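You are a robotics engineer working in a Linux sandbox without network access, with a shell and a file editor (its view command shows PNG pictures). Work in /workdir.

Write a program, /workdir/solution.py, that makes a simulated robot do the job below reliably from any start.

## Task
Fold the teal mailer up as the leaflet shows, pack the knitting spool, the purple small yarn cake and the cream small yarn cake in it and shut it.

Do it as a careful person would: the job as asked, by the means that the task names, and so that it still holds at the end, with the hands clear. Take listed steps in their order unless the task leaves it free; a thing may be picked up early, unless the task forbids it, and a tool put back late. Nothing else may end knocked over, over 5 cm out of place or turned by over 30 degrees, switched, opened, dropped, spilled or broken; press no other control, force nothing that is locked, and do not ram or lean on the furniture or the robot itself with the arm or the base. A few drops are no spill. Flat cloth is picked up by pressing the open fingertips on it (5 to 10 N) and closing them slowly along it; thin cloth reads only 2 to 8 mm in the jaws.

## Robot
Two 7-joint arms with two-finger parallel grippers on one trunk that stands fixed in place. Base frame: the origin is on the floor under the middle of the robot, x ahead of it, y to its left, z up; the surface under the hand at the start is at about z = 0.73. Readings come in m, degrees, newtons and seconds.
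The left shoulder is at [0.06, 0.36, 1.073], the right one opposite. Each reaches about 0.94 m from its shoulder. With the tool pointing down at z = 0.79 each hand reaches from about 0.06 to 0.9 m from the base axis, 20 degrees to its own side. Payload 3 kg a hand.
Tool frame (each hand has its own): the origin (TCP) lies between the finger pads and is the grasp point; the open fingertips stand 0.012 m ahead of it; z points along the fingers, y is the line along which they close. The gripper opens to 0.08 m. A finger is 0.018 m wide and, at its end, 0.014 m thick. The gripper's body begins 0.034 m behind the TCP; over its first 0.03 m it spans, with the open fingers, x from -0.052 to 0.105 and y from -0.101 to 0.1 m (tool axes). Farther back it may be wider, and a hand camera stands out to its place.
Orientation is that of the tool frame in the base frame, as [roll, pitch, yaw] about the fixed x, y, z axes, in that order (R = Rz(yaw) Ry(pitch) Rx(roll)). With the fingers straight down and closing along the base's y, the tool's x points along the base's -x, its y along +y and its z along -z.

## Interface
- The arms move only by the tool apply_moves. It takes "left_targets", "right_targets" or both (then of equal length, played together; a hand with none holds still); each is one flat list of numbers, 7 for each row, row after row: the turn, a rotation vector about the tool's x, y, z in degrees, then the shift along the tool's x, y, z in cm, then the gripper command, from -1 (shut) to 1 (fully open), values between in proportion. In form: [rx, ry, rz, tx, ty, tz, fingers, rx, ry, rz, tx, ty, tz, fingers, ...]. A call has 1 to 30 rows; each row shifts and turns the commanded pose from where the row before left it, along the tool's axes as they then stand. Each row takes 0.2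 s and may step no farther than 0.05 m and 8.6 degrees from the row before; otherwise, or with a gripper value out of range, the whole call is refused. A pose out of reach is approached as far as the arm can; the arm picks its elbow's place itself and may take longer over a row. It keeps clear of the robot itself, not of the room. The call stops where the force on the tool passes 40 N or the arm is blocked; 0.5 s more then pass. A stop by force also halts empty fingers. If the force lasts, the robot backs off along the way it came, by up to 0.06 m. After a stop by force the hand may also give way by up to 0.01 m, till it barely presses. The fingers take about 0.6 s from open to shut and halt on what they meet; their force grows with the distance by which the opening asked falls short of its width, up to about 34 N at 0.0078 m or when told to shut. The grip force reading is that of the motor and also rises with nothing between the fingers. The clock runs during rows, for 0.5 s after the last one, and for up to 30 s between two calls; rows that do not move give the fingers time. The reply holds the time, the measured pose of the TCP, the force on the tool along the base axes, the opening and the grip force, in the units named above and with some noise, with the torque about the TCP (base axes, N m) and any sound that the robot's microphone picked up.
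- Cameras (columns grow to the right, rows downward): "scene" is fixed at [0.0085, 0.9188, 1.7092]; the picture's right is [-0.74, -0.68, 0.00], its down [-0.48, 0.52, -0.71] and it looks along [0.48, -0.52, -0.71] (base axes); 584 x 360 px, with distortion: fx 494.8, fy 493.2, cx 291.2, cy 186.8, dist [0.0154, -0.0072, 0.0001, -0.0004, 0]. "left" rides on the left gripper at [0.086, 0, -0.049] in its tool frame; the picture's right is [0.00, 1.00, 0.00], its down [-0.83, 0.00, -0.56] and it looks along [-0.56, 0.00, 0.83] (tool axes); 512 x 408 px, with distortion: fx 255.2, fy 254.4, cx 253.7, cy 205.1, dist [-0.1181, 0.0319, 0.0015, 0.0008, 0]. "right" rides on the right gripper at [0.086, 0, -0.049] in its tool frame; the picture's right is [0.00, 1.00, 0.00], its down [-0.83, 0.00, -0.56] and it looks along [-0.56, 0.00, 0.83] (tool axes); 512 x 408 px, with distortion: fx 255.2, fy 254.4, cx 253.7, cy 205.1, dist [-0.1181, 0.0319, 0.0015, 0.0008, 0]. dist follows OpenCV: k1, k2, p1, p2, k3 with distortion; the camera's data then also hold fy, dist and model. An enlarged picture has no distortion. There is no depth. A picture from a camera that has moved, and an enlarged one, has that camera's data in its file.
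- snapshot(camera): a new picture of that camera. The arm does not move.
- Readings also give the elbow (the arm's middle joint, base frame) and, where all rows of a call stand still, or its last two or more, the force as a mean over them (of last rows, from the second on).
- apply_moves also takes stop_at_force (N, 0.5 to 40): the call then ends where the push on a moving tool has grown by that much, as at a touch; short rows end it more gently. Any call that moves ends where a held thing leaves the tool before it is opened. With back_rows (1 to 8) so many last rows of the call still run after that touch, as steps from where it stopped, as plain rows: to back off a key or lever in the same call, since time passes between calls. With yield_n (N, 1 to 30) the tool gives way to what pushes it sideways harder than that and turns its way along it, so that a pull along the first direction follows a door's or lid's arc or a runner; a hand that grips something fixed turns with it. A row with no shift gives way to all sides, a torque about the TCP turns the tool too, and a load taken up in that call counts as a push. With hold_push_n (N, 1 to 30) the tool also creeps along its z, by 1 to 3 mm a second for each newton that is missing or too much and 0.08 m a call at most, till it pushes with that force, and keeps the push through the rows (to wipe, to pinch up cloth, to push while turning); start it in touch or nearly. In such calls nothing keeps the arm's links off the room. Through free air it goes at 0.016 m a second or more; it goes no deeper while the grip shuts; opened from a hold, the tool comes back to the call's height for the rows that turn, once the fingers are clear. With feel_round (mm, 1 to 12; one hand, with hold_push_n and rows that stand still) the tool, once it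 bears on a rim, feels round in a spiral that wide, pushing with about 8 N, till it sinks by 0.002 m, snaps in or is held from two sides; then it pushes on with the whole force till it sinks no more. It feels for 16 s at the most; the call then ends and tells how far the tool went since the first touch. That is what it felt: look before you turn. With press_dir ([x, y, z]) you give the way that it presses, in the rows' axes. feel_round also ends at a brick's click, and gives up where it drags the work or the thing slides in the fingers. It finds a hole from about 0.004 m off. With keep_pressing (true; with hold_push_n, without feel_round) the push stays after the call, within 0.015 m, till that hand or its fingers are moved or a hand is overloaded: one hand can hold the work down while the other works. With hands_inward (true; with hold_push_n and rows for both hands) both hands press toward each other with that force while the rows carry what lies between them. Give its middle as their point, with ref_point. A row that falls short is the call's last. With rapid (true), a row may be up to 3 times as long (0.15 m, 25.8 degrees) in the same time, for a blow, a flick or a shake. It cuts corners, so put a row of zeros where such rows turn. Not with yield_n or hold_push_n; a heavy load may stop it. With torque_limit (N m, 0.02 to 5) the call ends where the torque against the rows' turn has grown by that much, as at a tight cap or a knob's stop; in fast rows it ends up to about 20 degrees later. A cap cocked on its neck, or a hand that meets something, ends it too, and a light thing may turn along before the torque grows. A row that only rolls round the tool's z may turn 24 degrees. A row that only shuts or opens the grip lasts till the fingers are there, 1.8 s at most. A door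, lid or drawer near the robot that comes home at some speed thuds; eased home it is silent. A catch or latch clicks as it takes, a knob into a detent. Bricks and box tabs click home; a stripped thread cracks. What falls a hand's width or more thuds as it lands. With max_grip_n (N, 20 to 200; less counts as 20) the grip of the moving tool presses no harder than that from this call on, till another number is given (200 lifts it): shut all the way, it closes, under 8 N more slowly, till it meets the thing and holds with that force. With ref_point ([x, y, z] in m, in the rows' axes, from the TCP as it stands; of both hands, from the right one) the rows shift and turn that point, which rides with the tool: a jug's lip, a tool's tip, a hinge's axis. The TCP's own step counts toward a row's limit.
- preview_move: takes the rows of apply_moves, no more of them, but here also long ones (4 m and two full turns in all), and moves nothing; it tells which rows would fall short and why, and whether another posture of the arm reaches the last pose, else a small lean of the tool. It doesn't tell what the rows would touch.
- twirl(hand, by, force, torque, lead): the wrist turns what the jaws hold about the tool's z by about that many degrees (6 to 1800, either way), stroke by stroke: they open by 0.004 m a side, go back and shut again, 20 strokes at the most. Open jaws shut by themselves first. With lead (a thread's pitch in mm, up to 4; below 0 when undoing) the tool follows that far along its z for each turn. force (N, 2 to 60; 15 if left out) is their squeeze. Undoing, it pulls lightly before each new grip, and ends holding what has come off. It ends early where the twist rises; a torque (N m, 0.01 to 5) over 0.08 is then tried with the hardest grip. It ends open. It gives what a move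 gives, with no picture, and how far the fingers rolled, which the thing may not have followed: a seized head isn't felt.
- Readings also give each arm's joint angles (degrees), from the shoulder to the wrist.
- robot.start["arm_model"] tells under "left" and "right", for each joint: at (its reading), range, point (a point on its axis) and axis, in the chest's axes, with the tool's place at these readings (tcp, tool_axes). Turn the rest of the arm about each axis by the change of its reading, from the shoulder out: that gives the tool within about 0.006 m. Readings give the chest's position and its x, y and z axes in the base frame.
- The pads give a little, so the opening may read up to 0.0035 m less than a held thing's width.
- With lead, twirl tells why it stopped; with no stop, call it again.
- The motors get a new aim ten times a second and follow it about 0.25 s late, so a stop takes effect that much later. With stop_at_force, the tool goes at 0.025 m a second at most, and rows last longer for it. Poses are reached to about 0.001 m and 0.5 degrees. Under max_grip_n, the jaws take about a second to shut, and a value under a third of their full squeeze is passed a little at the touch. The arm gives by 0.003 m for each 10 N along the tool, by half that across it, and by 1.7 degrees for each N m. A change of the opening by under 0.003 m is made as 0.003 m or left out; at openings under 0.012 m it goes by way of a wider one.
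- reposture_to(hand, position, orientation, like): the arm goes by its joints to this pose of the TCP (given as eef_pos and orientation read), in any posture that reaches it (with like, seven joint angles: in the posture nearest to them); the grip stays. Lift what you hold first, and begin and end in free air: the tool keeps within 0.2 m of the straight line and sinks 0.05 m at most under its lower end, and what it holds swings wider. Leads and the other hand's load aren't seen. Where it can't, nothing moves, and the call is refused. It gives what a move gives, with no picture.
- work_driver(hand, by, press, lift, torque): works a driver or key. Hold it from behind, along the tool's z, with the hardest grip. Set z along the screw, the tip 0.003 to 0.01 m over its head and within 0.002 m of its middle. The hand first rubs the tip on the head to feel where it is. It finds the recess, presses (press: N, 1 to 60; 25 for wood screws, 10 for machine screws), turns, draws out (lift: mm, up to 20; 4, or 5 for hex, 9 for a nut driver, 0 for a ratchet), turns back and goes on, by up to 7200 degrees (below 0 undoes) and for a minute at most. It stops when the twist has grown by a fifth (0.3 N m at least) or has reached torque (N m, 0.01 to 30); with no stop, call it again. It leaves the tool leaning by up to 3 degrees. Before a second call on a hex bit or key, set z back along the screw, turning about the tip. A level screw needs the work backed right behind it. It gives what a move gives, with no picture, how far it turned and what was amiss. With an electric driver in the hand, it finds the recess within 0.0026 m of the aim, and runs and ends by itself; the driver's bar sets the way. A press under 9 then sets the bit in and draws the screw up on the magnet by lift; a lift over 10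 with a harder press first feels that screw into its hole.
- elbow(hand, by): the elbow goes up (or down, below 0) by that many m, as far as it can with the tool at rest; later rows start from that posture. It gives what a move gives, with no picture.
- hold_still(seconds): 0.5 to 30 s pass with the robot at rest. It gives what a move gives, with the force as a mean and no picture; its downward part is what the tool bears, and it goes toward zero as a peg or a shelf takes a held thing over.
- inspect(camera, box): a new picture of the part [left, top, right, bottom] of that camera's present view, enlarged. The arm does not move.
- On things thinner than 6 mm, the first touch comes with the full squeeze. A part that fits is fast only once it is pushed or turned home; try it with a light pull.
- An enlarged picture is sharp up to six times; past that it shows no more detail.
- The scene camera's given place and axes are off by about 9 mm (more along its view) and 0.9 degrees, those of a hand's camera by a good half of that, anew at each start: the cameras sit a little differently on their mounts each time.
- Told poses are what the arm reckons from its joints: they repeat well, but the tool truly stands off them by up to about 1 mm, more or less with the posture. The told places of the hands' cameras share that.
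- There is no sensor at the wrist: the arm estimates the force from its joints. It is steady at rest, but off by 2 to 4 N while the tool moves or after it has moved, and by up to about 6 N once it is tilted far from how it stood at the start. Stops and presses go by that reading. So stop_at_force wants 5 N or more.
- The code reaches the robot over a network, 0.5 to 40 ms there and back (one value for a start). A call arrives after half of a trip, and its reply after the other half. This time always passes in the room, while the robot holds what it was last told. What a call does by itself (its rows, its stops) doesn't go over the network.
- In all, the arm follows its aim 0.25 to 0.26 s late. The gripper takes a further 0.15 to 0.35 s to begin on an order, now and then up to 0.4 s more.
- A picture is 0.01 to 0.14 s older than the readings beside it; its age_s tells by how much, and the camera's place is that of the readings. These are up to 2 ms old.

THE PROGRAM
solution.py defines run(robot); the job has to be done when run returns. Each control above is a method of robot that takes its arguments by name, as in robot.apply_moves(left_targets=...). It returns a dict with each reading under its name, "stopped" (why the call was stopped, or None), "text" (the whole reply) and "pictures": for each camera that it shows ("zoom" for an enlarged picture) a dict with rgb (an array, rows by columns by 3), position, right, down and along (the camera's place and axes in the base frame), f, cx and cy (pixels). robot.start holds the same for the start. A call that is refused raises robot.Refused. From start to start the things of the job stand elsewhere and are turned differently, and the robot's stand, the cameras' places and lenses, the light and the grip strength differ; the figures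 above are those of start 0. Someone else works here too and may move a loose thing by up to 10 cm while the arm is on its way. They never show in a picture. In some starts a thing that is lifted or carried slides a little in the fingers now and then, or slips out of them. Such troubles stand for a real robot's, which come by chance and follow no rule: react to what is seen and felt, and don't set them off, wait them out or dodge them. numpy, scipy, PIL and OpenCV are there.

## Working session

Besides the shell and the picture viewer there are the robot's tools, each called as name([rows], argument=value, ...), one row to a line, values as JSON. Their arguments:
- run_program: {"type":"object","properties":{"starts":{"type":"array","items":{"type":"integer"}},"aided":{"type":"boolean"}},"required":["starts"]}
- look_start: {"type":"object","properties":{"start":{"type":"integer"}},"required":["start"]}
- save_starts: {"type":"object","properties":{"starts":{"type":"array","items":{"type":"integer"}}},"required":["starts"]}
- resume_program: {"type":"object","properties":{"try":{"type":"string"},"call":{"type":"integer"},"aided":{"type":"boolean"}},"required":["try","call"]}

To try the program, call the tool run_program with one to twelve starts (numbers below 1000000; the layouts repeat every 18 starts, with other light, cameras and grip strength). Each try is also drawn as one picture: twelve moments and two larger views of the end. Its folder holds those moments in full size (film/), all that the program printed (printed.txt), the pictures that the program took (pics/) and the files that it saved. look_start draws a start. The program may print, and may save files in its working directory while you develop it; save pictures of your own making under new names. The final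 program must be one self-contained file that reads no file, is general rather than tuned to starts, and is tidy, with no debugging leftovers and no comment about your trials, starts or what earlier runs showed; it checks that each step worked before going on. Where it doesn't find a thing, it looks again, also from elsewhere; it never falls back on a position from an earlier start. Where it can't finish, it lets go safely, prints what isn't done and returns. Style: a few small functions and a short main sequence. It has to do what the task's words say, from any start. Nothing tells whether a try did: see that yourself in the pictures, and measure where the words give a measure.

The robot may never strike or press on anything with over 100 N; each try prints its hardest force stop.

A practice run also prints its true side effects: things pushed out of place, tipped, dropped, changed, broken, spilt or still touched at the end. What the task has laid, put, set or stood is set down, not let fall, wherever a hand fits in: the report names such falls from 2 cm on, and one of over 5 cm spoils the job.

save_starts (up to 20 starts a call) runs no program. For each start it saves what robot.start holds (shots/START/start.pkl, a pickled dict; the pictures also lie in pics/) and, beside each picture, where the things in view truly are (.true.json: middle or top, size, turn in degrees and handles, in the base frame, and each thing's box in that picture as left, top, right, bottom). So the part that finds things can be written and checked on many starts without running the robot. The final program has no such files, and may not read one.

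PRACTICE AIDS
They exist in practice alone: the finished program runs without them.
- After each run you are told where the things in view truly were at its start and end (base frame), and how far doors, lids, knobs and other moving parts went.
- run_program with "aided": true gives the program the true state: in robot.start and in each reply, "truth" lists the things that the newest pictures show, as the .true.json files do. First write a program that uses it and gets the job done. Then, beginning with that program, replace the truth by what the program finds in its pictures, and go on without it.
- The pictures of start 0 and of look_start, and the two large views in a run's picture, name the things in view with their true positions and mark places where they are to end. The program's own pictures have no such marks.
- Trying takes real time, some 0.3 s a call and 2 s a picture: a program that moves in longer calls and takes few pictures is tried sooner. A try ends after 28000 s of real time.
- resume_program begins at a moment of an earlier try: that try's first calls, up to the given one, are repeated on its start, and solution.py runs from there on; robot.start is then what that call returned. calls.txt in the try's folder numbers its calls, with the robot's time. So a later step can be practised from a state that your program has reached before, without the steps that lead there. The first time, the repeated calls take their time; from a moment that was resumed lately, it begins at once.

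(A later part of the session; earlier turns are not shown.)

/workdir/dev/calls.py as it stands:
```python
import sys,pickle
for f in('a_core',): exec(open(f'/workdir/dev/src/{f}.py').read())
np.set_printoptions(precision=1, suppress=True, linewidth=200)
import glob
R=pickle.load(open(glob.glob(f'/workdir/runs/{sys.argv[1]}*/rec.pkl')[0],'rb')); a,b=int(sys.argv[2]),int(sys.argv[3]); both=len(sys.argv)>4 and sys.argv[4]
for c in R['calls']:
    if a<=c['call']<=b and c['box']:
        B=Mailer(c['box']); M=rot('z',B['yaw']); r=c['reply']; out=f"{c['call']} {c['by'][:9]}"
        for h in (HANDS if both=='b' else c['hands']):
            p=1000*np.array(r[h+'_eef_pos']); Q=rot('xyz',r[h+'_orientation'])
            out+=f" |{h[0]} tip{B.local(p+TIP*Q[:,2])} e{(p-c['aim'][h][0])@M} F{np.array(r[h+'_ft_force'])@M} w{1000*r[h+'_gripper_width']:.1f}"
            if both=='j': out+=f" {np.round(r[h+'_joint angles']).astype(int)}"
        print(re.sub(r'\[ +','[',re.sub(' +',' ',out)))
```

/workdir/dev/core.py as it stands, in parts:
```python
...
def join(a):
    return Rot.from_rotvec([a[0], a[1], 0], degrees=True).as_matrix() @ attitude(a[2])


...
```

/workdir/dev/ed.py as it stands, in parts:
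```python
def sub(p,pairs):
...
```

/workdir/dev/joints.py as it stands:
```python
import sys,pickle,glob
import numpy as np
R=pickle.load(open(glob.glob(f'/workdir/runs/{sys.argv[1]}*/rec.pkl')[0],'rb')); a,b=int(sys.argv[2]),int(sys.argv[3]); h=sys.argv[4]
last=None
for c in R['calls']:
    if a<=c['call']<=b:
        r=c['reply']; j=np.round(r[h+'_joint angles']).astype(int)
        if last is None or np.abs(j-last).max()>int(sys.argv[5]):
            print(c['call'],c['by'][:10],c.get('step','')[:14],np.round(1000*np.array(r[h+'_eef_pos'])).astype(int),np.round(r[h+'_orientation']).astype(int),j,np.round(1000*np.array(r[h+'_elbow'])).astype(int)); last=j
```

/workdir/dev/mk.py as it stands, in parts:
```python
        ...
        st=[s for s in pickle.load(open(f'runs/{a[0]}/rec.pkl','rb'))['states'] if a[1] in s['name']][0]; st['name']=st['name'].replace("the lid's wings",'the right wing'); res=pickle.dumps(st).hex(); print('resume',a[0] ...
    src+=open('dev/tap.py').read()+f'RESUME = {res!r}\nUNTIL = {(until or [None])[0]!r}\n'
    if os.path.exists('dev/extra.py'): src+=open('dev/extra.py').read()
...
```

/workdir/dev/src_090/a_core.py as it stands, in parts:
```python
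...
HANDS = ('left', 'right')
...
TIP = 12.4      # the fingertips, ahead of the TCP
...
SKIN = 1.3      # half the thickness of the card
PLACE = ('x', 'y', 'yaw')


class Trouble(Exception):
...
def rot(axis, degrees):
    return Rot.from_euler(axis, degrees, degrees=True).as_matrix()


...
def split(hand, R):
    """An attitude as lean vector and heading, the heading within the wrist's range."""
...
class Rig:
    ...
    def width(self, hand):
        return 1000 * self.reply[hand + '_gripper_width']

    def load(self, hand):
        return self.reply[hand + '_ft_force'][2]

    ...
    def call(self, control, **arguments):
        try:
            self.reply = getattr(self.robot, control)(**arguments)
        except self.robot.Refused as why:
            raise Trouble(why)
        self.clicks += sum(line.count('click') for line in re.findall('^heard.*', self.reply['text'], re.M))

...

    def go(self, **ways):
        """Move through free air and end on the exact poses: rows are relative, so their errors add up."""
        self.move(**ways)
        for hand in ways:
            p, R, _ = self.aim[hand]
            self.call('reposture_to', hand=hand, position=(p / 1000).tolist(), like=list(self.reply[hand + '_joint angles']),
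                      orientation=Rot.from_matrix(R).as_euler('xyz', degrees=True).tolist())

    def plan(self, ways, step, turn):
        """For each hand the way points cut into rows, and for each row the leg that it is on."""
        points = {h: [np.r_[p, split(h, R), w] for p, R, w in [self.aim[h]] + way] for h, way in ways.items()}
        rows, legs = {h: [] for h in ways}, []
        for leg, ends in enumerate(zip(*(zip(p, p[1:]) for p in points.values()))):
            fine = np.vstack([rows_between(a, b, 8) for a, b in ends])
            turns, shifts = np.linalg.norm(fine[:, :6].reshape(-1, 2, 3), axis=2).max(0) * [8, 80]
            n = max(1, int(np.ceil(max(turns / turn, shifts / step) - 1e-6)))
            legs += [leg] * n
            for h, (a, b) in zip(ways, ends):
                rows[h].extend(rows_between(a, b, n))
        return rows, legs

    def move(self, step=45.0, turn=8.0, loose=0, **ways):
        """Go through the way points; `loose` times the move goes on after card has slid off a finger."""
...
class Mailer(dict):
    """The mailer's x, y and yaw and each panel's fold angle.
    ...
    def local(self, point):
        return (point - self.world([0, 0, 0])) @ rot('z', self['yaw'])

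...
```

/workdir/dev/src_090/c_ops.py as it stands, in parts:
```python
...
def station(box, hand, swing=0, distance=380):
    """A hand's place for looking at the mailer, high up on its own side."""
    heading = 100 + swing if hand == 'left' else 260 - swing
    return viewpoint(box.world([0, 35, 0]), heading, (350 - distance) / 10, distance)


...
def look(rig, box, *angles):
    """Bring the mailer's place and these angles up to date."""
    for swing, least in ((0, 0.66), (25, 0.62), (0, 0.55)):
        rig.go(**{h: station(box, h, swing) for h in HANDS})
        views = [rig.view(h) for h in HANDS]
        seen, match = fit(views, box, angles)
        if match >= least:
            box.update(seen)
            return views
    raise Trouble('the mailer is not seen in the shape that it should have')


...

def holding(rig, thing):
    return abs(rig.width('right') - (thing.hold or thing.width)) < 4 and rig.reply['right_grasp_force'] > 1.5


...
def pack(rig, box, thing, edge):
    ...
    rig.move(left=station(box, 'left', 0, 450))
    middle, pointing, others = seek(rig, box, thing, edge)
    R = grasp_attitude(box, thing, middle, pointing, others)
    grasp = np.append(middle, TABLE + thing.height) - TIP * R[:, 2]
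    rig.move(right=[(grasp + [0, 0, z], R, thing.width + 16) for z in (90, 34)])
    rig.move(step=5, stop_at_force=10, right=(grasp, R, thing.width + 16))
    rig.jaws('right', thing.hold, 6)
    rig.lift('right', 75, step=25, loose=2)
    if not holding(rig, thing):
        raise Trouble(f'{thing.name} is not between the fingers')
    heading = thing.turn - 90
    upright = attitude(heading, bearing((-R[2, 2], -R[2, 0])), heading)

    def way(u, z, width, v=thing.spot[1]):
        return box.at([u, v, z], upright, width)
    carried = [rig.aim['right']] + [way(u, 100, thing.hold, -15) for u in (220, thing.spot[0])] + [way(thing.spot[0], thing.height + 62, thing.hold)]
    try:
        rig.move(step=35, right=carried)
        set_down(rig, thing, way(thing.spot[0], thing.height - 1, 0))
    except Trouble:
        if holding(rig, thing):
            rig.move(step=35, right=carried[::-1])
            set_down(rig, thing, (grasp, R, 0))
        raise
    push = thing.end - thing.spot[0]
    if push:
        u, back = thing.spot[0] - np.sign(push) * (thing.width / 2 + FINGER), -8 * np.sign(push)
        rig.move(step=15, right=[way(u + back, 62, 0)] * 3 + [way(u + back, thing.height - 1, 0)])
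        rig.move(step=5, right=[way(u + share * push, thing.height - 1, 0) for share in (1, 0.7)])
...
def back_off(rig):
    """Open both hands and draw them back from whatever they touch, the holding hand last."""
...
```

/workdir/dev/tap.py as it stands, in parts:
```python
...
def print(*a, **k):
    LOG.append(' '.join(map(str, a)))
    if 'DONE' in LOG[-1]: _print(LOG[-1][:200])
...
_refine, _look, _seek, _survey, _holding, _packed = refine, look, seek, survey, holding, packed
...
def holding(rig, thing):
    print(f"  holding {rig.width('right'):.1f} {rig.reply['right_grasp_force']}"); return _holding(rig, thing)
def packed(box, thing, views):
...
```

```bash
cd /workdir; python dev/joints.py 090_start55 0 900 left 18; cat > dev/jlook.py <<'E'
import sys,pickle,glob
import numpy as np
for f in sorted(glob.glob(f'/workdir/runs/{sys.argv[1]}*/rec.pkl')):
    R=pickle.load(open(f,'rb')); print(f.split('/')[-2])
    for h in ('left','right'):
        print('  ',h,' '.join(f"{c['reply'][h+'_joint angles'][0]:.0f}" for c in R['calls'] if c['by']=='look'))
        J=np.array([c['reply'][h+'_joint angles'] for c in R['calls']]); print('     min',J.min(0).round().astype(int),'max',J.max(0).round().astype(int))
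E
python dev/jlook.py 090
```

```text
1 survey  [ 493  179 1058] [ 180  -15 -180] [ 18  -4   2 123   5  75  18] [ 114  338 1394]
6 survey  [ 603  277 1008] [-180  -12   20] [  12    0   -2  131  -10   38 -143] [ 143  346 1389]
9 survey  [579 254 982] [180   3 100] [ 12   3  -1 130   4  46 -72] [ 156  341 1384]
13 hold_down  [555 107 759] [180   0 150] [ 29  34  -1 124   2  23  -4] [ 276  244 1289]
18 slide  [539 212 745] [180   0 130] [ 13  31   3 134  -5  14 -30] [ 286  302 1301]
22 look  [545 338 989] [-180    3  100] [  0  -4   2 137   4  47 -81] [ 117  357 1394]
28 hold_down  [538 195 758] [-180    0  138] [ 13  30   5 134  -7  17 -18] [ 279  301 1308]
37 look  [544 339 990] [180   3 100] [ -7  -5   9 138   5  47 -82] [ 115  354 1395]
42 hold_down  [552 221 761] [-180  -40 -136] [  1  39   6 112  30  60  28] [ 323  348 1266]
61 look  [547 337 989] [-180    3  100] [ -7  -4   9 137   5  47 -81] [ 119  354 1394]
83 prise_lid  [758 374 893] [-180    0  130] [ -4  38   3  91  -2  52 -50] [ 318  372 1273]
100 look  [544 338 988] [180   3 100] [-10  -5  12 138   6  47 -82] [ 116  353 1395]
114 raise_lid  [725 334 783] [-170    0  130] [ -6  47   8  91   1  50 -50] [ 347  377 1227]
116 raise_lid  [628 250 927] [178   0 131] [  2  16   9 121  -5  42 -34] [ 224  341 1355]
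118 raise_lid  [510 149 909] [152   0 131] [ 19   6  10 140 -52  35  24] [ 161  310 1379]
120 raise_lid  [654 273 918] [-175    0  131] [ -1  22   9 113   0  49 -42] [ 252  351 1337]
125 look  [548 341 990] [-180    3  100] [ -9  -4  10 137   5  47 -82] [ 119  354 1394]
138 back_wall  [670 269 788] [180  30  40] [ -16   50   24   91    2   64 -138] [ 348  411 1219]
139 back_wall  [571 184 779] [180  30  40] [ -15   40   29  114    6   49 -134] [ 321  390 1267]
146 back_wall  [707 301 799] [180  20  40] [ -15   49   21   88   -3   60 -137] [ 347  408 1222]
147 back_wall  [734 324 984] [180  -5  41] [ -12   26   18   98  -14   54 -127] [ 269  377 1323]
148 look  [546 342 990] [-180    3  100] [-14  -5  15 137   6  47 -82] [ 118  352 1394]
153 bring  [ 514  500 1021] [180  10 100] [ -21   -8    1  135   12   55 -107] [  96  372 1397]
165 look  [596 398 989] [180   3 100] [-14   4   9 127   3  49 -87] [ 163  372 1383]
174 ears  [724 394 771] [180  30  90] [ -21   50   15   93   25   48 -120] [ 340  446 1216]
175 ears  [609 373 768] [-180   30  180] [-30  44  37 134  42 -30 -52] [ 315  451 1256]
178 ears  [499 436 772] [-180    0  180] [ 14  24 -18 144  29  15 -31] [ 259  338 1331]
186 look  [596 400 990] [180   3 100] [  0   4  -6 127   4  49 -88] [ 162  367 1383]
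191 pinch  [495 333 871] [180  30  90] [  -2    6   -2  145   49   42 -134] [ 176  366 1378]
192 pinch  [529 323 776] [-180   30   90] [  -3   25    2  135   58   35 -144] [ 269  367 1324]
207 look  [596 399 990] [-180    3  100] [  1   4  -6 126   4  50 -88] [ 164  367 1383]
212 pinch  [496 333 871] [180  30  90] [  -1    6   -2  145   49   42 -134] [ 176  366 1378]
213 pinch  [529 323 776] [-180   30   90] [  -2   25    2  135   58   35 -144] [ 269  366 1324]
255 look  [596 400 988] [180   3 100] [  1   4  -6 127   5  49 -88] [ 164  367 1383]
264 raise_side  [586 520 834] [-180    0 -180] [  0  24 -16 127  13  31 -26] [ 260  383 1330]
270 roll_over  [587 348 809] [-164    0 -180] [  2  24  -3 129  34  31 -30] [ 266  355 1327]
275 latch  [588 346 762] [-180    0 -180] [ 40  38 -34 126  46  28 -30] [ 280  236 1280]
292 look  [598 402 990] [180   3 100] [ 38   6 -44 126   9  50 -92] [ 166  349 1382]
379 pinch  [482 239 876] [ 180   25 -168] [ 35   4 -26 152 -80   8 100] [ 157  336 1384]
380 pinch  [526 249 787] [ 180   25 -168] [ -26   28   32  138 -109   21  118] [ 267  411 1320]
396 let_go  [525 250 886] [ 180   25 -168] [-32   8  39 147 -76  13  90] [ 178  372 1377]
397 look  [594 314 989] [180   3 100] [-55   7  60 127  -4  48 -73] [ 163  383 1382]
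402 wing  [ 581  395 1021] [-180   10  100] [-63  -2  56 128  15  54 -96] [ 136  359 1391]
408 crease  [603 383 863] [-166   64  116] [ -67   44   51  122   41   51 -127] [ 218  573 1264]
411 crease  [602 281 866] [-172   60  159] [ -55   33   56  133  151   24 -189] [ 237  492 1313]
412 crease  [587 329 866] [-168   62  134] [ -71   40   63  136   77   27 -144] [ 207  555 1291]
413 crease  [627 335 855] [-166   64  115] [ -58   45   48  119   46   48 -128] [ 250  552 1257]
422 look  [595 317 989] [-180    3  100] [-41   5  45 128  -1  48 -76] [ 162  371 1383]
427 shut  [ 580  396 1020] [180  10 100] [-47  -2  40 128  14  53 -95] [ 136  363 1391]
437 crease  [ 656  188 1018] [-176    0  103] [-22  23  43 102 -15  66 -52] [ 247  375 1341]
440 crease  [671 191 917] [156   0 103] [ -9  23  24 120 -51  24 -21] [ 254  356 1336]
441 crease  [626 182 969] [163   0 103] [-16  12  35 126 -29  33 -37] [ 200  352 1368]
442 crease  [667 190 964] [-175    0  103] [-19  28  39 103 -17  60 -51] [ 271  378 1322]
446 shut  [583 171 857] [180   0 103] [-16  25  35 125 -25  36 -40] [ 261  368 1330]
455 shut  [594 318 990] [180   3 100] [-37   4  41 128   0  48 -76] [ 161  368 1383]
478 hold_down  [564 263 817] [180   0 102] [-22  25  30 133 -27  27 -48] [ 259  395 1330]
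489 press_ridg  [594 319 990] [-180    3  100] [-36   4  40 128   0  49 -76] [ 161  367 1384]
090_start54
   left 18 26 25 50 55 51 61 48 50 49 51 52 49 47 45 -57 -38 -34 -57 -55
     min [ -67  -29  -67   90 -109    7 -185] max [ 90  54  62 152 148  75 118]
   right 15 15 13 13 14 102 79 77 76 74 60 53 52 58 60 62 57 57 57 57
     min [   2    1  -78   52  -72   -8 -136] max [117  77  40 137 142  77  48]
090_start55
   left -0 -7 -7 -7 -10 -9 -14 -14 0 1 1 38 40 38 36 34 -55 -41 -37 -35
     min [ -71   -8  -47   88 -109  -30 -189] max [ 48  53  63 152 151  75 118]
   right 18 18 15 17 18 18 92 78 76 76 73 66 61 58 62 64 65 59 57 58
     min [  -5    1  -72   53  -65   -2 -136] max [107  76  45 134 138  78  41]
090_start56
   left 6 9 6 2 2 -0 -2 -4 -4 -3 -7 -9 40 37 36 39 41 39 37 35 34 17 17 9 6
     min [ -18   -4  -54   63  -73  -21 -158] max [ 61  65  23 150 143  78 101]
   right 18 18 18 18 17 17 17 17 17 18 82 73 71 72 70 62 55 55 54 52 54 53 50 51 49
     min [  -2    3  -66   40  -58    1 -141] max [ 96  83  43 124 134  75  42]
090_start57
   left 28 66 136 127 127 127 124 61 58 62 60 98 156
     min [   2  -70 -163   92  -40  -33 -176] max [158  56  11 151 163  81  18]
   right 18 17 14 16 16 15 14 11 11 13 -25 -3 -8
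     min [ -41   -7    3   79 -140   20 -107] max [ 37  82  92 139  14  81  90]
090_start60
   left 28 67 134 128 126 61 62 72 71 68 96 156
     min [   8  -72 -163   92  -55  -33 -176] max [158  50   4 150 164  82  29]
   right 17 17 16 16 15 16 13 15 16 -24 -3 -8
     min [ -40   -6    5   78 -140   21 -111] max [ 38  83  91 138  14  81  89]
090_start61
   left -21 -57 -99 -95 -97 -98 -98 -98 -98 -97 -96 -95 -96 -85 -20 -17 -15 -3 1 1 1 1 -56 -41 -36 -35
     min [-116  -10  -16   83 -110  -25 -186] max [ 23  72 102 152 149  75 118]
   right 17 17 17 19 16 16 16 15 15 14 14 15 -20 -1 0 12 14 16 3 2 11 42 44 38 37 37
     min [ -36    3  -31   55 -137  -10 -143] max [ 75  86  87 140 128  81  88]
090_start64
   left 32 68 83 83 80 79 76 74 72 95 156
     min [  16  -74 -162   92  -82  -33 -175] max [162  38   3 150 164  75 105]
   right 16 16 15 14 13 10 10 11 -26 -4 -10
     min [ -42   -7   10   79 -141   21 -114] max [ 36  84  95 140  16  85  90]
090_start67
   left -8 -33 -60 -103 -101 -101 -98 -98 -99 -100 -99 -85 -20 -17 -15 -16 -11 -10 -10 -10 -53 -39 -35 -34
     min [-119  -10   -4   85 -109  -25 -191] max [ 23  72 106 152 150  74 118]
   right 17 16 16 16 16 15 15 15 15 15 92 78 75 76 74 72 69 64 66 66 66 61 59 56
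     min [  -5    3  -71   54  -65   -3 -142] max [107  77  46 141 140  78  39]
090_start69
   left 15 28 28 59 60 56 66 44 42 42 46 48 45 43 41 -55 -40 -36 -34
     min [ -69  -34  -88   89 -109    7 -187] max [129  55  62 152 148  75 118]
   right 19 18 14 15 16 105 80 78 76 74 64 59 53 58 58 61 56 57 56
     min [   4    0  -82   54  -72  -14 -140] max [120  78  38 143 141  76  44]
090_start71
   left 9 25 28 27 26 23 23 16 13 37 36 36 41 43 41 39 37 35 -58 -13 -9 -10
     min [ -68   -4  -50   76 -109    1 -165] max [ 67  61  63 152 143  80 119]
   right 21 20 20 19 18 19 20 -17 -2 0 9 13 13 0 -2 -4 -0 1 8 6 8 9
     min [ -32    3   -5   49 -133  -27 -112] max [ 45  86  81 128  26  79  89]
```

```bash
cd /workdir; for s in 56 71; do sed -n '/packing the purple/,/packing the cream/p' runs/090_start$s/log.txt; done; sed -n "/the lid's crease/,/the back wall/p" runs/090_start56/log.txt; sed -n "1,/the back wall/p" runs/090_start61/log.txt; sed -n "/shutting/,\$p" runs/090_start54/log.txt; sed -n "/right wing/,\$p" runs/090_start71/log.txt
```

```text
packing the purple yarn cake
  seek [ 719 -107] err [-2. -1.] None z 0.753 tilt 0
    ! 424 stopped in row 4 (right hand): the held thing left the tool; the commanded pose is now the measured one
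  holding 33.6 14.2
    back off: the purple yarn cake is not between the fingers
  look c433 t650 q0.82 at 601,169,-77.5 err [ 0.7 -1. ] 0.5 Rr=90/77 Ri=90/102 (57, -1, 20, 90, 0)
  packed? 0.0 0.0
  seek [ 718 -109] err [-2. -1.] None z 0.753 tilt 0
    ! 441 stopped in row 4 (right hand): the held thing left the tool; the commanded pose is now the measured one
  holding 40.7 5.4
  look c456 t686 q0.80 at 601,169,-77.5 err [ 0.5 -1. ] 0.4 Rr=90/77 Ri=90/102 (-45, 23, 22, 'c', 0) (57, -1, 20, 90, 0)
  packed? 1.0 1.0
packing the cream yarn cake
packing the purple yarn cake
  seek [ 673 -144] err [ 0. -2.] None z 0.753 tilt 0
  holding 39.7 0.0
    back off: the purple yarn cake is not between the fingers
  look c359 t531 q0.83 at 584,169,-77.5 err [ 0.9 -0.9] 0.4  (57, -1, 20, 89, 0)
  packed? 0.0 0.0
  seek [ 628 -167] err [ 0. -2.] None z 0.753 tilt 0
  holding 41.3 4.8
  look c381 t564 q0.88 at 584,169,-77.5 err [ 1.1 -1. ] 0.4  (57, -1, 20, 89, 0) (-45, 22, 22, 'c', 0)
  packed? 1.0 1.0
packing the cream yarn cake
the lid's crease
  look c86 t123 q0.96 at 609,186,-49.6 err [-0.1 -0.3] -0.1 lid=-0/nan
  look c103 t144 q0.93 at 596,178,-49.9 err [-0.1 -0.5] 0.3 front=83/83
  look c125 t177 q0.94 at 600,179,-49.4 err [ 0.3 -0. ] 0.1 lid=0/nan
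  look c148 t212 q0.96 at 605,179,-48.8 err [ 0.4 -0.3] 0.2 lid=0/nan
  look c170 t247 q0.95 at 609,180,-48.5 err [ 0.7 -0. ] 0.1 lid=14/14
raising the lid
  look c187 t267 q0.96 at 595,177,-49.9 err [-0.1  0.4] 0.3 front=83/83
  look c212 t304 q0.86 at 594,179,-49.7 err [ 0.5 -0.1] 0.5 back=41/41 lid=26/26
the back wall
  survey edge 432 c11 t12 q0.98 at 579,201,40.4 err [0.4 1.1] -0.2 
   mounts [ 0.1  1.4 -0.3  0.2  0.  -0.8] [ 4.7 -2.6  5.7  0.4 -0.  -0.6]
the front wall
    low match 0.11
  look c26 t32 q0.97 at 572,206,24.5 err [0.5 0. ] 0.2 front=-0/0
  look c41 t53 q0.99 at 574,203,10.1 err [0.2 0.6] 0.3 front=-0/0
  look c56 t72 q0.99 at 580,192,-7.7 err [-0.3  0.6] 0.3 front=-0/0
    ! 63 stopped in row 12 (left hand): the force on the tool passed its limit at 40 N (the readings are from after the
    back off: stopped in row 12 (left hand): the force on the tool passed its limit at 40 N (the reading
  look c70 t89 q0.99 at 581,193,-17.0 err [0.  0.4] -0.2 front=-1/0 Rfe=-1/0 Lfe=1/0
  look c85 t105 q0.99 at 561,189,-26.0 err [-1.   0.6] 0.0 front=-1/0
  look c100 t122 q0.98 at 570,171,-38.2 err [-0.4  0.2] -0.1 front=-1/0
  look c115 t138 q1.00 at 566,179,-44.2 err [-0.6  0.7] -0.1 front=-0/0
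  look c130 t155 q1.00 at 557,182,-48.1 err [-0.6  0.4] -0.3 front=-0/0
  look c145 t170 q1.00 at 548,181,-50.7 err [-0.6  0.4] 0.0 front=-0/0
  look c168 t214 q1.00 at 548,180,-50.1 err [-1.   0.9] 0.2 front=84/84 Rfe=-7/-8 Lfe=-7/nan
the lid's crease
  look c191 t248 q0.98 at 552,181,-49.5 err [-1.  1.] 0.0 lid=13/14
raising the lid
  look c215 t285 q0.96 at 551,183,-49.4 err [-0.8  0.9] 0.1 back=40/41 lid=27/26
the back wall
shutting the lid
    ! 422 stopped in row 7 (right hand): the force on the tool passed its limit at 40 N (the readings are from after the
    back off: stopped in row 7 (right hand): the force on the tool passed its limit at 40 N (the reading
  look c431 t674 q0.76 at 575,167,-76.8 err [ 0.6 -2.1] -0.1 lid=15/12 tuck=71/71 Rw=96/90 (-5, -19, 22, 'c', 0) (59, -1, 20, 92, 0) (-44, 21, 22, 'c', 0)
  look c465 t727 q0.84 at 574,169,-76.9 err [ 0.4 -2.1] -0.3 lid=91/nan tuck=91/nan Rw=96/90 (-44, 22, 22, 'c', 0) (59, -1, 20, 92, 0) (-4, -18, 22, 'c', 0)
pressing the side walls home
  look c496 t756 q0.82 at 574,169,-76.8 err [ 0.7 -3. ] -0.1 lid=92/nan Rw=96/90 (-5, -19, 22, 'c', 0) (59, -1, 20, 92, 0) (-44, 21, 22, 'c', 0)
DONE
the right wing
    low match 0.69
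    low match 0.69
  look c425 t637 q0.69 at 585,168,-77.4 err [-0.2 -1. ] -0.2 Rw=89/89 (58, -1, 20, 87, 0) (-46, 23, 22, 'c', 0) (-6, -17, 22, 'c', 0)
the left wing
  look c450 t686 q0.79 at 585,168,-77.6 err [ 0.5 -0.8] 0.3 Lw=89/88 (59, -1, 20, 88, 0) (-45, 22, 22, 'c', 0) (-5, -17, 22, 'c', 0)
shutting the lid
  look c487 t746 q0.83 at 585,169,-78.1 err [ 0.8 -2. ] -0.7 lid=91/91 tuck=90/nan (-45, 22, 22, 'c', 0) (-5, -18, 22, 'c', 0) (59, -2, 20, 87, 0)
pressing the side walls home
  look c518 t774 q0.83 at 586,169,-78.0 err [ 0.7 -1.3] -0.1 lid=91/91 (-45, 22, 22, 'c', 0) (-5, -17, 22, 'c', 0)
DONE
```

```bash
cd /workdir; python dev/calls.py 090_start56 418 445; echo; python dev/calls.py 090_start54 405 424 ; echo; python dev/calls.py 090_start56 104 166
```

```text
418 seek |r tip[365. -60.4 265.4] e[-0. -0.2 -0.2] F[0.7 1.3 -3.8] w79.9
420 seek |r tip[296.8 43. 132.2] e[0.6 0.5 1.2] F[-0.7 2.3 -1.6] w79.9
422 pack |r tip[295. 53.8 59.7] e[-0.3 -0.4 -0.3] F[1.7 1.5 1. ] w70.0
423 pack |r tip[295.3 54.4 26.1] e[-0.1 0.1 0.1] F[2.4 1.2 -0.6] w70.0
425 pack |r tip[295.3 54.4 26.5] e[-0.1 0.1 0.5] F[2.3 1. -0.5] w39.9
425 pack |r tip[295.3 54.4 26.5] e[-0.1 0.1 0.5] F[2.3 1. -0.5] w39.9
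426 pack |r tip[295.4 54. 101.3] e[-0. -0.3 0.3] F[2. 0.1 -3. ] w33.6
427 back_off |r tip[295.3 54. 101.3] e[-0.1 -0.3 0.3] F[2. 0.1 -2.7] w59.5
428 back_off |r tip[281.8 39.1 157.6] e[0.1 0.1 0.3] F[2.4 0.8 1.3] w59.5
429 look |l tip[-140.4 41.3 247.2] e[-0.7 -0.1 0.2] F[-0.3 -0.2 -0.2] w79.8 |r tip[128.8 -19.7 246.8] e[-0.3 -0.9 -0.2] F[3. 2.4 -1.6] w79.7
434 pack |l tip[-216.9 44.2 278.1] e[0.5 -0.5 -0.4] F[1.4 0.2 -0.8] w79.8
435 seek |r tip[364.6 -58.8 266.2] e[-0.4 0.6 0.6] F[-0.4 1.5 -0.7] w79.7
437 seek |r tip[296.7 42.2 131.6] e[-0.8 -0.1 0.5] F[-0.2 1.5 -0.9] w79.7
439 pack |r tip[297.1 53.8 60.4] e[0.3 0.2 0.4] F[0.4 -0.3 -1. ] w70.8
440 pack |r tip[296.7 53.5 25.9] e[-0.1 -0.1 -0.1] F[0.2 1.7 0.4] w70.8
442 pack |r tip[297.2 52.9 26.5] e[0.3 -0.7 0.4] F[-1.6 -0.4 1.3] w33.5
442 pack |r tip[297.2 52.9 26.5] e[0.3 -0.7 0.4] F[-1.6 -0.4 1.3] w33.5
443 pack |r tip[297.1 53.5 100.8] e[0.4 -0.1 -0.2] F[-0.2 0.7 0.3] w40.7
444 pack |r tip[-29. 22.2 88.5] e[0. -0.8 0.5] F[2. 0.6 -0.5] w40.7
445 set_down |r tip[-28.2 22.7 24.9] e[0.8 -0.3 -0.1] F[2.2 -0.9 1.1] w40.7

405 press |r tip[95. -64.4 56. ] e[-0.1 0.6 -0.4] F[-0.2 3.4 1.7] w80.0
406 press |r tip[95.2 -63.7 55.5] e[0.2 1.1 3.1] F[0.7 0.5 8.5] w79.4
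407 press |r tip[95.3 -63.5 55.2] e[0.3 1.3 6.2] F[0.8 1.4 13.4] w79.2
408 press |r tip[95.2 -63. 54.6] e[0.3 1.7 7.7] F[0.6 -0.5 16.9] w78.8
409 press |r tip[94.9 -63.1 54.3] e[-0. 1.6 8.5] F[0. 0.6 17.9] w79.2
410 press |r tip[94.9 -63. 54. ] e[-0. 1.7 9. ] F[0.2 -1.9 19.9] w78.8
411 hold_down |r tip[94.6 -62.8 53.9] e[0.8 2. 8.9] F[1.5 -2. 19.1] w78.8
412 crease |l tip[0. 75.7 274.9] e[0.1 -0.7 -0.2] F[-0.4 -2.7 1.6] w40.2
413 crease |l tip[0.5 67.6 185.1] e[0.5 -0.9 -0.3] F[-0. -1.6 0.4] w40.2
414 crease |l tip[0.2 67.8 185.5] e[0.2 -0.7 0.1] F[-0.1 -1. 1. ] w2.8
415 crease |l tip[-0.1 94.8 175.8] e[-0.1 -0.7 3. ] F[-1.2 -3.3 5.6] w2.8
416 crease |l tip[-0.2 48.7 228.7] e[-0.2 -0.2 0.6] F[0.1 -1.1 -0.2] w39.8
417 crease |l tip[0.3 85.4 222.1] e[0.3 -0.2 0. ] F[0.5 -2.7 1.5] w44.8
418 crease |l tip[-0.2 52.2 149.9] e[-0.2 0.2 2.1] F[-1. -2.6 4.6] w45.2
419 crease |l tip[0.1 48.5 149. ] e[0.2 -0.3 0.9] F[-3. -3.1 3.6] w35.8
421 shut |l tip[1. -1.3 117.1] e[1. 0.1 3.3] F[-0.9 -3.2 7.8] w38.8
422 shut |l tip[0.5 -7.6 101. ] e[0. 0. 0.] F[0.3 -1.7 2.6] w50.4
423 back_off |l tip[0.6 -6.2 102.8] e[0.1 1.3 1.8] F[-3.5 -0.7 5.8] w63.2
424 back_off |l tip[1.2 -7.5 160.5] e[0.7 0.6 -0.5] F[0.6 -1.5 0.2] w70.6

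104 prise_lid |l tip[-10. 290.8 150.3] e[-0. -0.7 -1. ] F[-0.3 1.3 -1.3] w0.0
105 hold_down |r tip[18.2 88.5 21. ] e[-0.2 0.5 0.7] F[2.9 -0.5 -1.5] w44.2
106 hold_down |r tip[18.2 88. 12.2] e[-0.2 0.1 -0.1] F[0.9 0.8 -0.6] w44.2
107 hold_down |r tip[18. 88.4 7.7] e[-0.4 0.5 4.4] F[0.9 -2.1 4.1] w44.2
108 press |r tip[18. 88.4 7.7] e[-0.4 0.5 5. ] F[1.6 -1.5 5.7] w44.2
109 press |r tip[17.9 89.1 7.6] e[-0.5 1.2 8.8] F[2. -3.9 10.5] w44.2
110 press |r tip[17.9 89.2 7.5] e[-0.5 1.3 11.3] F[1.3 -6.5 15.3] w44.2
111 press |r tip[18. 89.5 7.5] e[-0.4 1.5 12.4] F[1.4 -7.7 17.2] w44.2
112 hold_down |r tip[18.4 93. 7.4] e[-2.4 1. 12.3] F[-0.5 -7.8 17.2] w44.2
113 prise |l tip[-9.8 291.6 7.3] e[0.2 -0.5 0. ] F[-0.1 0.3 -0.5] w0.0
114 prise |l tip[-10.1 288.4 1.4] e[-0.2 1.3 2.4] F[-0.9 4.5 2.3] w0.0
115 prise |l tip[-12.3 286.3 2.1] e[-2.3 7.6 3.1] F[-0.3 17.9 -1. ] w0.0
116 prise |l tip[-9.8 234. 104.2] e[0.1 -0.7 -0.7] F[-0.1 1.3 0.3] w0.0
117 prise |l tip[-10.1 297.8 45.5] e[-0.1 -0.7 0.3] F[-0.3 -0.8 -0.5] w0.0
118 let_go |r tip[18.8 93.9 7.4] e[-2. 1.8 8.8] F[-1.2 -1.6 10.8] w44.2
119 let_go |r tip[21.3 91.4 8.6] e[0.5 -0.6 0. ] F[-2.4 -3.2 -1.7] w44.2
120 let_go |r tip[20.8 91.3 98.3] e[-0. -0.7 -0.3] F[0.7 1.4 -2.2] w44.2
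121 look |l tip[-121.2 104.5 246.1] e[-0.1 -0.6 -0.9] F[-0.2 0.1 -1.7] w79.9 |r tip[89.1 -72.9 247.6] e[-0.7 -0.6 0.6] F[0.1 0.2 -1.9] w79.9
126 prise_lid |l tip[-9.7 290.4 150.4] e[0.3 -1.1 -0.9] F[-0.5 -0.3 -1.3] w0.0
127 hold_down |r tip[18.4 87.9 20.4] e[-0. 0.1 0.1] F[-0.4 -0.3 -0.7] w44.0
128 hold_down |r tip[18.6 87.9 12.5] e[0.2 0. 0.2] F[-0.6 -1.1 -0.1] w44.0
129 hold_down |r tip[18.2 88.4 7.7] e[-0.2 0.5 4.4] F[-0. -1.6 8.1] w44.0
130 press |r tip[18.2 88.4 7.6] e[-0.2 0.5 4.9] F[0.2 -0.5 9.4] w44.0
131 press |r tip[18.2 88.4 7.6] e[-0.2 0.5 7.9] F[0.8 -3.5 14.2] w44.0
132 press |r tip[18.1 88.5 7.5] e[-0.3 0.6 9.4] F[0.8 -4.5 15.8] w44.0
133 press |r tip[18.1 88.8 7.5] e[-0.3 0.9 10.6] F[1.2 -5.4 17.2] w44.0
134 press |r tip[18. 88.8 7.5] e[-0.4 0.9 11.4] F[-0.2 -5.9 18.6] w44.0
135 hold_down |r tip[18.8 93.2 7.3] e[-2. 1.2 11.2] F[-1. -7.7 16. ] w44.0
136 prise |l tip[-10.3 292.1 7.6] e[-0.3 0.1 0.3] F[-0.1 0.9 -0.1] w0.0
137 prise |l tip[-9.5 288.2 1. ] e[0.4 1.2 2. ] F[1.8 5.5 1.4] w0.0
138 prise |l tip[-12.3 286. 1.5] e[-2.4 7.3 2.5] F[-0.2 17. -0.2] w0.0
139 prise |l tip[-9.7 234.8 104.7] e[0.3 0.2 -0.2] F[0.2 0.8 0.2] w0.0
140 prise |l tip[-10.1 298.6 45.8] e[-0.1 0. 0.6] F[-0.2 -0.2 0.4] w0.0
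141 let_go |r tip[18.9 93.6 7.4] e[-1.9 1.6 7.8] F[-1.4 -4.2 12.2] w44.1
142 let_go |r tip[21.2 91.7 10.4] e[0.4 -0.3 0.8] F[0.4 -0.6 0.1] w44.0
143 let_go |r tip[20.5 91.7 99.6] e[-0.3 -0.3 -0. ] F[-1. -1.5 -2.2] w44.0
144 look |l tip[-119.9 106.3 246.4] e[0.5 -0. -0.6] F[-0.6 -0.7 -0.1] w79.9 |r tip[88.6 -73.5 247.4] e[-0.2 -0.4 0.4] F[-2.2 2.4 -2.1] w79.9
149 prise_lid |l tip[-10.4 291.3 152. ] e[-0.4 -0.2 0.7] F[-0.7 0.5 -0.2] w0.0
150 hold_down |r tip[17.2 87.9 21.2] e[-1.2 -0. 0.9] F[-0.9 -1.8 0.4] w44.0
151 hold_down |r tip[18.2 88.3 11.9] e[-0.2 0.5 -0.4] F[-0.2 -0.6 0.4] w44.0
152 hold_down |r tip[18.2 88.5 7.6] e[-0.2 0.5 4.3] F[1.3 -0.8 6.3] w44.0
153 press |r tip[18.2 88.5 7.6] e[-0.3 0.6 4.9] F[1.6 -2.9 8.7] w44.0
154 press |r tip[18.2 88.7 7.5] e[-0.3 0.7 8.2] F[1.9 -5.6 13.1] w44.0
155 press |r tip[18.3 89.3 7.4] e[-0.2 1.3 10.1] F[2.1 -6.9 16. ] w44.0
156 press |r tip[18.1 89.8 7.4] e[-0.3 1.9 11.4] F[0.7 -5.8 18.2] w44.0
157 hold_down |r tip[18.6 93.6 7.4] e[-2.2 1.5 11.4] F[-0.1 -6.5 18.1] w44.0
158 prise |l tip[-10. 292. 7.4] e[0. 0. 0.1] F[0. 0.4 0. ] w0.0
159 prise |l tip[-10.2 288.2 0. ] e[-0.2 1.2 1. ] F[-0.6 3. 0.5] w0.0
160 prise |l tip[-12.1 286.3 1.8] e[-2.1 7.7 2.8] F[-0.2 17.4 0.3] w0.0
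161 prise |l tip[-12. 240.3 111. ] e[-2. 5.6 6.1] F[-4.7 10. 7.3] w0.0
162 prise |l tip[-10.4 298.4 44.8] e[-0.3 -0.1 -0.4] F[-0.5 0.4 -0.7] w0.0
163 let_go |r tip[18.8 93.8 7.5] e[-2. 1.8 8. ] F[-0.8 1.9 11.3] w44.1
164 let_go |r tip[20.7 91.6 8.7] e[-0.1 -0.5 -0.8] F[0.7 0.6 0.5] w44.0
165 let_go |r tip[20.7 91. 97.8] e[-0.1 -1. -1.7] F[0.8 -0.2 -1.4] w44.0
166 look |l tip[-119.2 107.8 246.6] e[0.5 0.3 -0.4] F[-1. 0.6 0.7] w79.9 |r tip[87.5 -74. 246.5] e[-0.2 -0. -0.5] F[0.7 1.1 -2.2] w78.0
```

```bash
cd /workdir; cat > /tmp/e1.py <<'E'
exec(open('dev/ed.py').read())
sub('dev/src/a_core.py',[
("PLACE = ('x', 'y', 'yaw')\n","PLACE = ('x', 'y', 'yaw')\nELBOW_UP = [0, 0, 0, 130, 0, 50, 0]   # joint angles from which every step's moves are within the joints' ranges\n"),
(("    def go(self, **ways):","    def plan(self"),
'''    def go(self, **ways):
        """Move through free air and end on the exact poses, elbows up: the errors and twists of rows add up."""
        try:
            self.move(**ways)
        except Trouble as why:
            if 'out of reach' not in str(why):
                raise
        for hand, (p, R, _) in ways.items():
            self.call('reposture_to', hand=hand, position=(p / 1000).tolist(), like=ELBOW_UP,
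                      orientation=Rot.from_matrix(R).as_euler('xyz', degrees=True).tolist())
        self.aim.update(ways)

''')])
sub('dev/src/c_ops.py',[
("""        rig.go(**{h: station(box, h, swing) for h in HANDS})
        views = [rig""","""        try:
            rig.go(**{h: station(box, h, swing) for h in HANDS})
        except Trouble:
            back_off(rig)
            continue
        views = [rig"""),
("""def holding(rig, thing):
    return abs(rig.width('right') - (thing.hold or thing.width)) < 4 and rig""","""def holding(rig):
    return rig.width('right') > 20 and rig"""),
("    if not holding(rig, thing):","    if not holding(rig):"),
("        if holding(rig, thing):","        if holding(rig):"),
])
sub('dev/tap.py',[("def holding(rig, thing):","def holding(rig):"),("return _holding(rig, thing)","return _holding(rig)")])
E
cat dev/ed.py; python /tmp/e1.py; sed -n '/def go/,/def move/p' dev/src/a_core.py; cat dev/atcall.py dev/mk.py; grep -h -A6 "the lid's crease" runs/0[6-9]*/log.txt | grep -c "lid=1[0-9]/"; grep -l "lid=-\?[0-3]/.*$" runs/0[6-9]*/log.txt | while read f; do n=$(sed -n "/the lid's crease/,/raising/p" $f | grep -c " lid=-\?[0-5]/"); [ $n -gt 0 ] && echo $f $n; done
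```

```text
def sub(p,pairs):
    p=f'/workdir/dev/src/{p}.py' if '/' not in p else p
    s=open(p).read()
    for a,b in pairs:
        if isinstance(a,tuple):
            i=s.index(a[0]); j=s.index(a[1],i); s=s[:i]+b+s[j:]
        else:
            assert s.count(a)==1,(a,s.count(a)); s=s.replace(a,b)
    open(p,'w').write(s)
    def go(self, **ways):
        """Move through free air and end on the exact poses, elbows up: the errors and twists of rows add up."""
        try:
            self.move(**ways)
        except Trouble as why:
            if 'out of reach' not in str(why):
                raise
        for hand, (p, R, _) in ways.items():
            self.call('reposture_to', hand=hand, position=(p / 1000).tolist(), like=ELBOW_UP,
                      orientation=Rot.from_matrix(R).as_euler('xyz', degrees=True).tolist())
        self.aim.update(ways)

    def plan(self, ways, step, turn):
        """For each hand the way points cut into rows, and for each row the leg that it is on."""
        points = {h: [np.r_[p, split(h, R), w] for p, R, w in [self.aim[h]] + way] for h, way in ways.items()}
        rows, legs = {h: [] for h in ways}, []
        for leg, ends in enumerate(zip(*(zip(p, p[1:]) for p in points.values()))):
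            fine = np.vstack([rows_between(a, b, 8) for a, b in ends])
            turns, shifts = np.linalg.norm(fine[:, :6].reshape(-1, 2, 3), axis=2).max(0) * [8, 80]
            n = max(1, int(np.ceil(max(turns / turn, shifts / step) - 1e-6)))
            legs += [leg] * n
            for h, (a, b) in zip(ways, ends):
                rows[h].extend(rows_between(a, b, n))
        return rows, legs

    def move(self, step=45.0, turn=8.0, loose=0, **ways):
"""atcall.py run call exp_file: dev build that resumes right after that call and runs exp(rig, box) from the file"""
import pickle,sys,subprocess,glob
run=glob.glob(f'/workdir/runs/{sys.argv[1]}*')[0]; R=pickle.load(open(run+'/rec.pkl','rb')); call=int(sys.argv[2])
subprocess.run(['python','/workdir/dev/mk.py'])
c=[c for c in R['calls'] if c['call']<=call][-1]
st=dict(R['states'][0],box=c['box'],aim=c['aim'],call=call)
open('/workdir/solution.py','a').write(open(sys.argv[3]).read()+f'''
def run(robot):
    rig = Rig(Tap(robot)); st = pickle.loads(bytes.fromhex('{pickle.dumps(st).hex()}'))
    box = DEV['box'] = Mailer(st['box']); rig.mounts, rig.aim, DEV['calls'] = st['mounts'], st['aim'], st['call']
    try: exp(rig, box, st['edge'])
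    except Trouble as why: _print('Trouble', why)
    finally: pickle.dump(REC, open('rec.pkl', 'wb')); open('log.txt', 'w').write('\\n'.join(LOG) + '\\n')
'''); print(run,call)
"""mk.py [final] | [run_folder step_name] [until=name]"""
import sys,pickle,os,py_compile
os.chdir('/workdir'); a=sys.argv[1:]
src=''.join(open(f'dev/src/{f}.py').read() for f in('a_core','b_see','c_ops'))
if a!=['final']:
    until=[x[6:] for x in a if x.startswith('until=')]; a=[x for x in a if not x.startswith('until=')]; res=None
    if a:
        st=[s for s in pickle.load(open(f'runs/{a[0]}/rec.pkl','rb'))['states'] if a[1] in s['name']][0]; st['name']=st['name'].replace("the lid's wings",'the right wing'); res=pickle.dumps(st).hex(); print('resume',a[0],'call',st['call'],st['name'])
    src+=open('dev/tap.py').read()+f'RESUME = {res!r}\nUNTIL = {(until or [None])[0]!r}\n'
    if os.path.exists('dev/extra.py'): src+=open('dev/extra.py').read()
open('solution.py','w').write(src); py_compile.compile('solution.py',doraise=True)
24
runs/084_start44/log.txt 1
runs/084_start45/log.txt 1
runs/090_start56/log.txt 3
```

```bash
cd /workdir; for f in runs/084_start44 runs/084_start45; do sed -n "/the lid's crease/,/raising/p" $f/log.txt; done; python - <<'E'
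import pickle,glob,numpy as np,re
from scipy.spatial.transform import Rotation as Rot
exec(open('/workdir/dev/src/a_core.py').read())
np.set_printoptions(precision=1,suppress=True,linewidth=200)
for f in sorted(glob.glob('/workdir/runs/0[789]*/rec.pkl')):
    R=pickle.load(open(f,'rb')); C=[c for c in R['calls'] if c['by']=='prise' and c['hands']==['left']]
    for k in range(0,len(C)-4,5):
        out=f.split('/')[-2]
        for c in C[k+1:k+4]:
            B=Mailer(c['box']); M=rot('z',B['yaw']); r=c['reply']; p=1000*np.array(r['left_eef_pos']); Q=rot('xyz',r['left_orientation'])
            out+=f" z{B.local(p+TIP*Q[:,2])[2]:5.1f} F{(np.array(r['left_ft_force'])@M)[1:]}"
        print(out, round(B['x']))
E
```

```text
the lid's crease
  look c88 t124 q0.96 at 552,181,-53.7 err [-0.5 -0.1] -0.6 lid=0/nan
    ~ 106 right hand out of reach, approached as far as the arm can: row 2 (row 2: the arm would meet the other arm; short by 0.004 m and 0.0 degrees)
    back off: right hand out of reach, approached as far as the arm can: row 2 (row 2: the arm would mee
  look c115 t166 q0.96 at 556,182,-53.0 err [-0.2 -0.5] -0.3 lid=14/nan
raising the lid
the lid's crease
  look c118 t158 q1.00 at 553,182,-46.2 err [-1.4 -0.6] 0.0 lid=0/nan
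  look c135 t177 q0.98 at 542,178,-50.2 err [-1.2 -0.6] 0.1 front=84/84
  look c157 t210 q0.98 at 545,179,-49.7 err [-0.3 -0.6] -0.2 lid=13/13
raising the lid
084_start40 z  0.5 F[3.2 2.8] z  0.9 F[17.   0.4] z110.0 F[11.9  8.2] 496
084_start41 z -0.1 F[1.5 3.7] z -0.1 F[15.   1.1] z109.5 F[12.   9.7] 537
084_start44 z  2.4 F[3.6 5.1] z  2.3 F[5.5 6.4] z104.6 F[0.7 0.7] 548
084_start44 z  0.1 F[3.6 3.9] z  0.6 F[18.3  0.5] z111.0 F[11.6  9. ] 552
084_start45 z  2.1 F[2.3 3.4] z  2.4 F[6.3 5.8] z104.8 F[0.1 1.9] 549
084_start45 z  0.8 F[2.3 2.5] z  0.9 F[15.6 -0.9] z110.3 F[12.2  8.3] 542
084_start47 z  0.5 F[4.1 0.4] z  1.2 F[17.2 -2.2] z109.9 F[12.3  6.6] 538
084_start48 z -0.2 F[2.2 2.3] z  0.8 F[17.7  0.3] z110.4 F[13.4  7.3] 534
084_start50 z  0.3 F[0.9 1. ] z  0.0 F[15.1  0.1] z109.2 F[13.4  8.4] 482
084_start52 z -0.6 F[2.1 2.3] z  0.3 F[16.7 -1. ] z109.7 F[10.5  7.7] 542
090_start54 z  0.7 F[1.4 4.4] z  1.0 F[15.1  0.9] z110.6 F[11.4  8.9] 494
090_start55 z -0.1 F[0.  2.4] z  0.5 F[17.  -0.7] z110.5 F[12.1  8.4] 542
090_start56 z  2.1 F[3.9 5.1] z  2.1 F[4.8 3.7] z104.9 F[ 0.4 -1.6] 604
090_start56 z  1.4 F[4.5 2.3] z  2.1 F[17.9 -1. ] z104.2 F[1.3 0.3] 596
090_start56 z  1.0 F[5.5 1.4] z  1.5 F[17.  -0.2] z104.7 F[0.8 0.2] 600
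090_start56 z  0.0 F[3.  0.5] z  1.8 F[17.4  0.3] z111.0 F[10.   7.3] 605
090_start57 z -0.3 F[3.4 3.3] z  1.4 F[18.  1.] z109.9 F[10.8  8.2] 483
090_start60 z  0.2 F[2.6 1.8] z  0.3 F[16.8  0.9] z109.9 F[12.9  7.5] 491
090_start61 z  0.1 F[3.1 2.3] z  0.4 F[17.4  0.1] z110.1 F[13.   9.7] 548
090_start64 z  0.1 F[1.1 2.5] z  0.1 F[15.8  1.7] z109.5 F[11.6 10.3] 486
090_start67 z  0.3 F[2.4 3.4] z  0.7 F[16.8  0.1] z110.7 F[12.6  8.8] 549
090_start69 z -0.2 F[2.4 1.4] z  0.5 F[16.3  0.2] z110.3 F[10.8  7.4] 488
090_start71 z  0.8 F[1.9 1.5] z  1.0 F[16.1 -0.4] z110.3 F[10.4  8.7] 583
```

```bash
cd /workdir; python - <<'E'
import pickle,glob,numpy as np,re
from scipy.spatial.transform import Rotation as Rot
exec(open('/workdir/dev/src/a_core.py').read())
np.set_printoptions(precision=1,suppress=True,linewidth=200)
for f in sorted(glob.glob('/workdir/runs/0[789]*/rec.pkl')):
    R=pickle.load(open(f,'rb')); C=[c for c in R['calls'] if c['by']=='prise' and c['hands']==['right']]
    for k in range(0,len(C)-4,5):
        out=f.split('/')[-2]
        for c in C[k+1:k+4]:
            B=Mailer(c['box']); M=rot('z',B['yaw']); r=c['reply']; p=1000*np.array(r['right_eef_pos']); Q=rot('xyz',r['right_orientation'])
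            out+=f" vz{B.local(p+TIP*Q[:,2])[1:]} F{(np.array(r['right_ft_force'])@M)[1:]}"
        print(out, round(B['x']))
E
sed -n '/def prise(/,/^def front_wall/p' dev/src/c_ops.py
```

```text
084_start40 vz[-167.7   -0.5] F[-1.8  1.8] vz[-162.6   -0.5] F[-12.8   4.9] vz[-129.1   49.5] F[-9.3  7.6] 480
084_start41 vz[-168.1   -0.3] F[0.1 3.4] vz[-163.7   -0.1] F[-13.    7.5] vz[-129.6   50. ] F[-7.7  8.2] 537
084_start44 vz[-168.4   -0.3] F[-1.6  2.6] vz[-163.8    0. ] F[-14.9   7. ] vz[-129.9   49.6] F[-7.4  8.3] 547
084_start45 vz[-167.8   -0.4] F[-7.2  7.6] vz[-163.6   -0.4] F[-13.5   6.3] vz[-130.5   49.4] F[-7.2  8.1] 551
084_start47 vz[-168.1    0. ] F[-3.3  3.4] vz[-163.8    0. ] F[-6.9  0.4] vz[-130.1   49.4] F[-9.4  6.3] 538
084_start48 vz[-168.4   -0.7] F[0.4 1.6] vz[-162.9   -0.6] F[-12.2   6.1] vz[-130.2   49. ] F[-6.4  6.5] 534
084_start50 vz[-168.5   -0.3] F[-3.   3.2] vz[-164.9   -0.2] F[-1.1  1.8] vz[-173.6    7.4] F[-0.9 -0.3] 482
084_start52 vz[-168.    -0.1] F[-1.3  0. ] vz[-164.    -0.3] F[-15.8   6.3] vz[-129.6   49.6] F[-10.8   8.4] 537
090_start54 vz[-168.5   -0.2] F[-3.   2.3] vz[-163.4   -0.3] F[-13.3   5.4] vz[-129.9   49.2] F[-9.  7.] 497
090_start55 vz[-168.5   -0.3] F[-0.5  2.8] vz[-165.8   -0.3] F[-20.1  11.1] vz[-130.3   49.7] F[-6.3  6.9] 546
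090_start56 vz[-167.2   -0.2] F[0.1 0. ] vz[-162.8    0. ] F[-14.    6.7] vz[-129.    49.8] F[-7.2  5.3] 602
090_start57 vz[-168.3    0. ] F[-2.1  2.2] vz[-163.9    0.1] F[-14.1   7.3] vz[-130.3   49. ] F[-9.8  7.4] 484
090_start60 vz[-168.7   -0.1] F[-3.6  3.6] vz[-166.2   -0.2] F[-19.2   9.4] vz[-166.    -0.3] F[-0.5  0.3] 488
090_start61 vz[-168.5    0. ] F[-1.   2.1] vz[-162.7   -0.1] F[-10.9   3.6] vz[-130.4   49.3] F[-7.9  5.6] 548
090_start64 vz[-168.7    0.2] F[-3.1  6.6] vz[-164.5    0.4] F[-16.7   9.7] vz[-129.6   49.9] F[-12.1  11.5] 487
090_start67 vz[-168.1   -0.9] F[-0.2  1.2] vz[-163.1   -0.8] F[-12.6   5.2] vz[-130.4   48.9] F[-8.4  5.2] 550
090_start69 vz[-168.2   -0.4] F[-1.1  3. ] vz[-164.3   -0.5] F[-11.3   5.4] vz[-130.7   49.4] F[-8.   9.4] 490
090_start71 vz[-168.9   -0.4] F[-1.3  1. ] vz[-162.7   -0.2] F[-11.2   5.1] vz[-130.2   48.8] F[-7.8  6.9] 583
def prise(rig, flap, angle, squeeze, curl=0.0):
    """Lift a flat panel by the friction of a finger on its edge, so that it stays a little open."""
    hand, length = flap.hand, flap.length
    rig.move(**{hand: [flap.at(length + 8, 110), flap.at(length + 8, 6)]})
    rig.move(step=3, **{hand: flap.at(length + 3, -2.3)})
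    rig.move(step=1.5, **{hand: flap.at(length - squeeze, -2.3)})
    steps = np.linspace(0, angle, int(np.radians(angle) * length / 5) + 2)[1:]
    rig.move(step=8, **{hand: [flap.arc(a, squeeze + curl * a / angle) for a in steps]})
    rig.move(step=8, **{hand: [flap.arc(angle - 8, -2), flap.arc(angle - 15, -10), flap.arc(angle / 3, -20)]})


def front_wall(rig, box):
```

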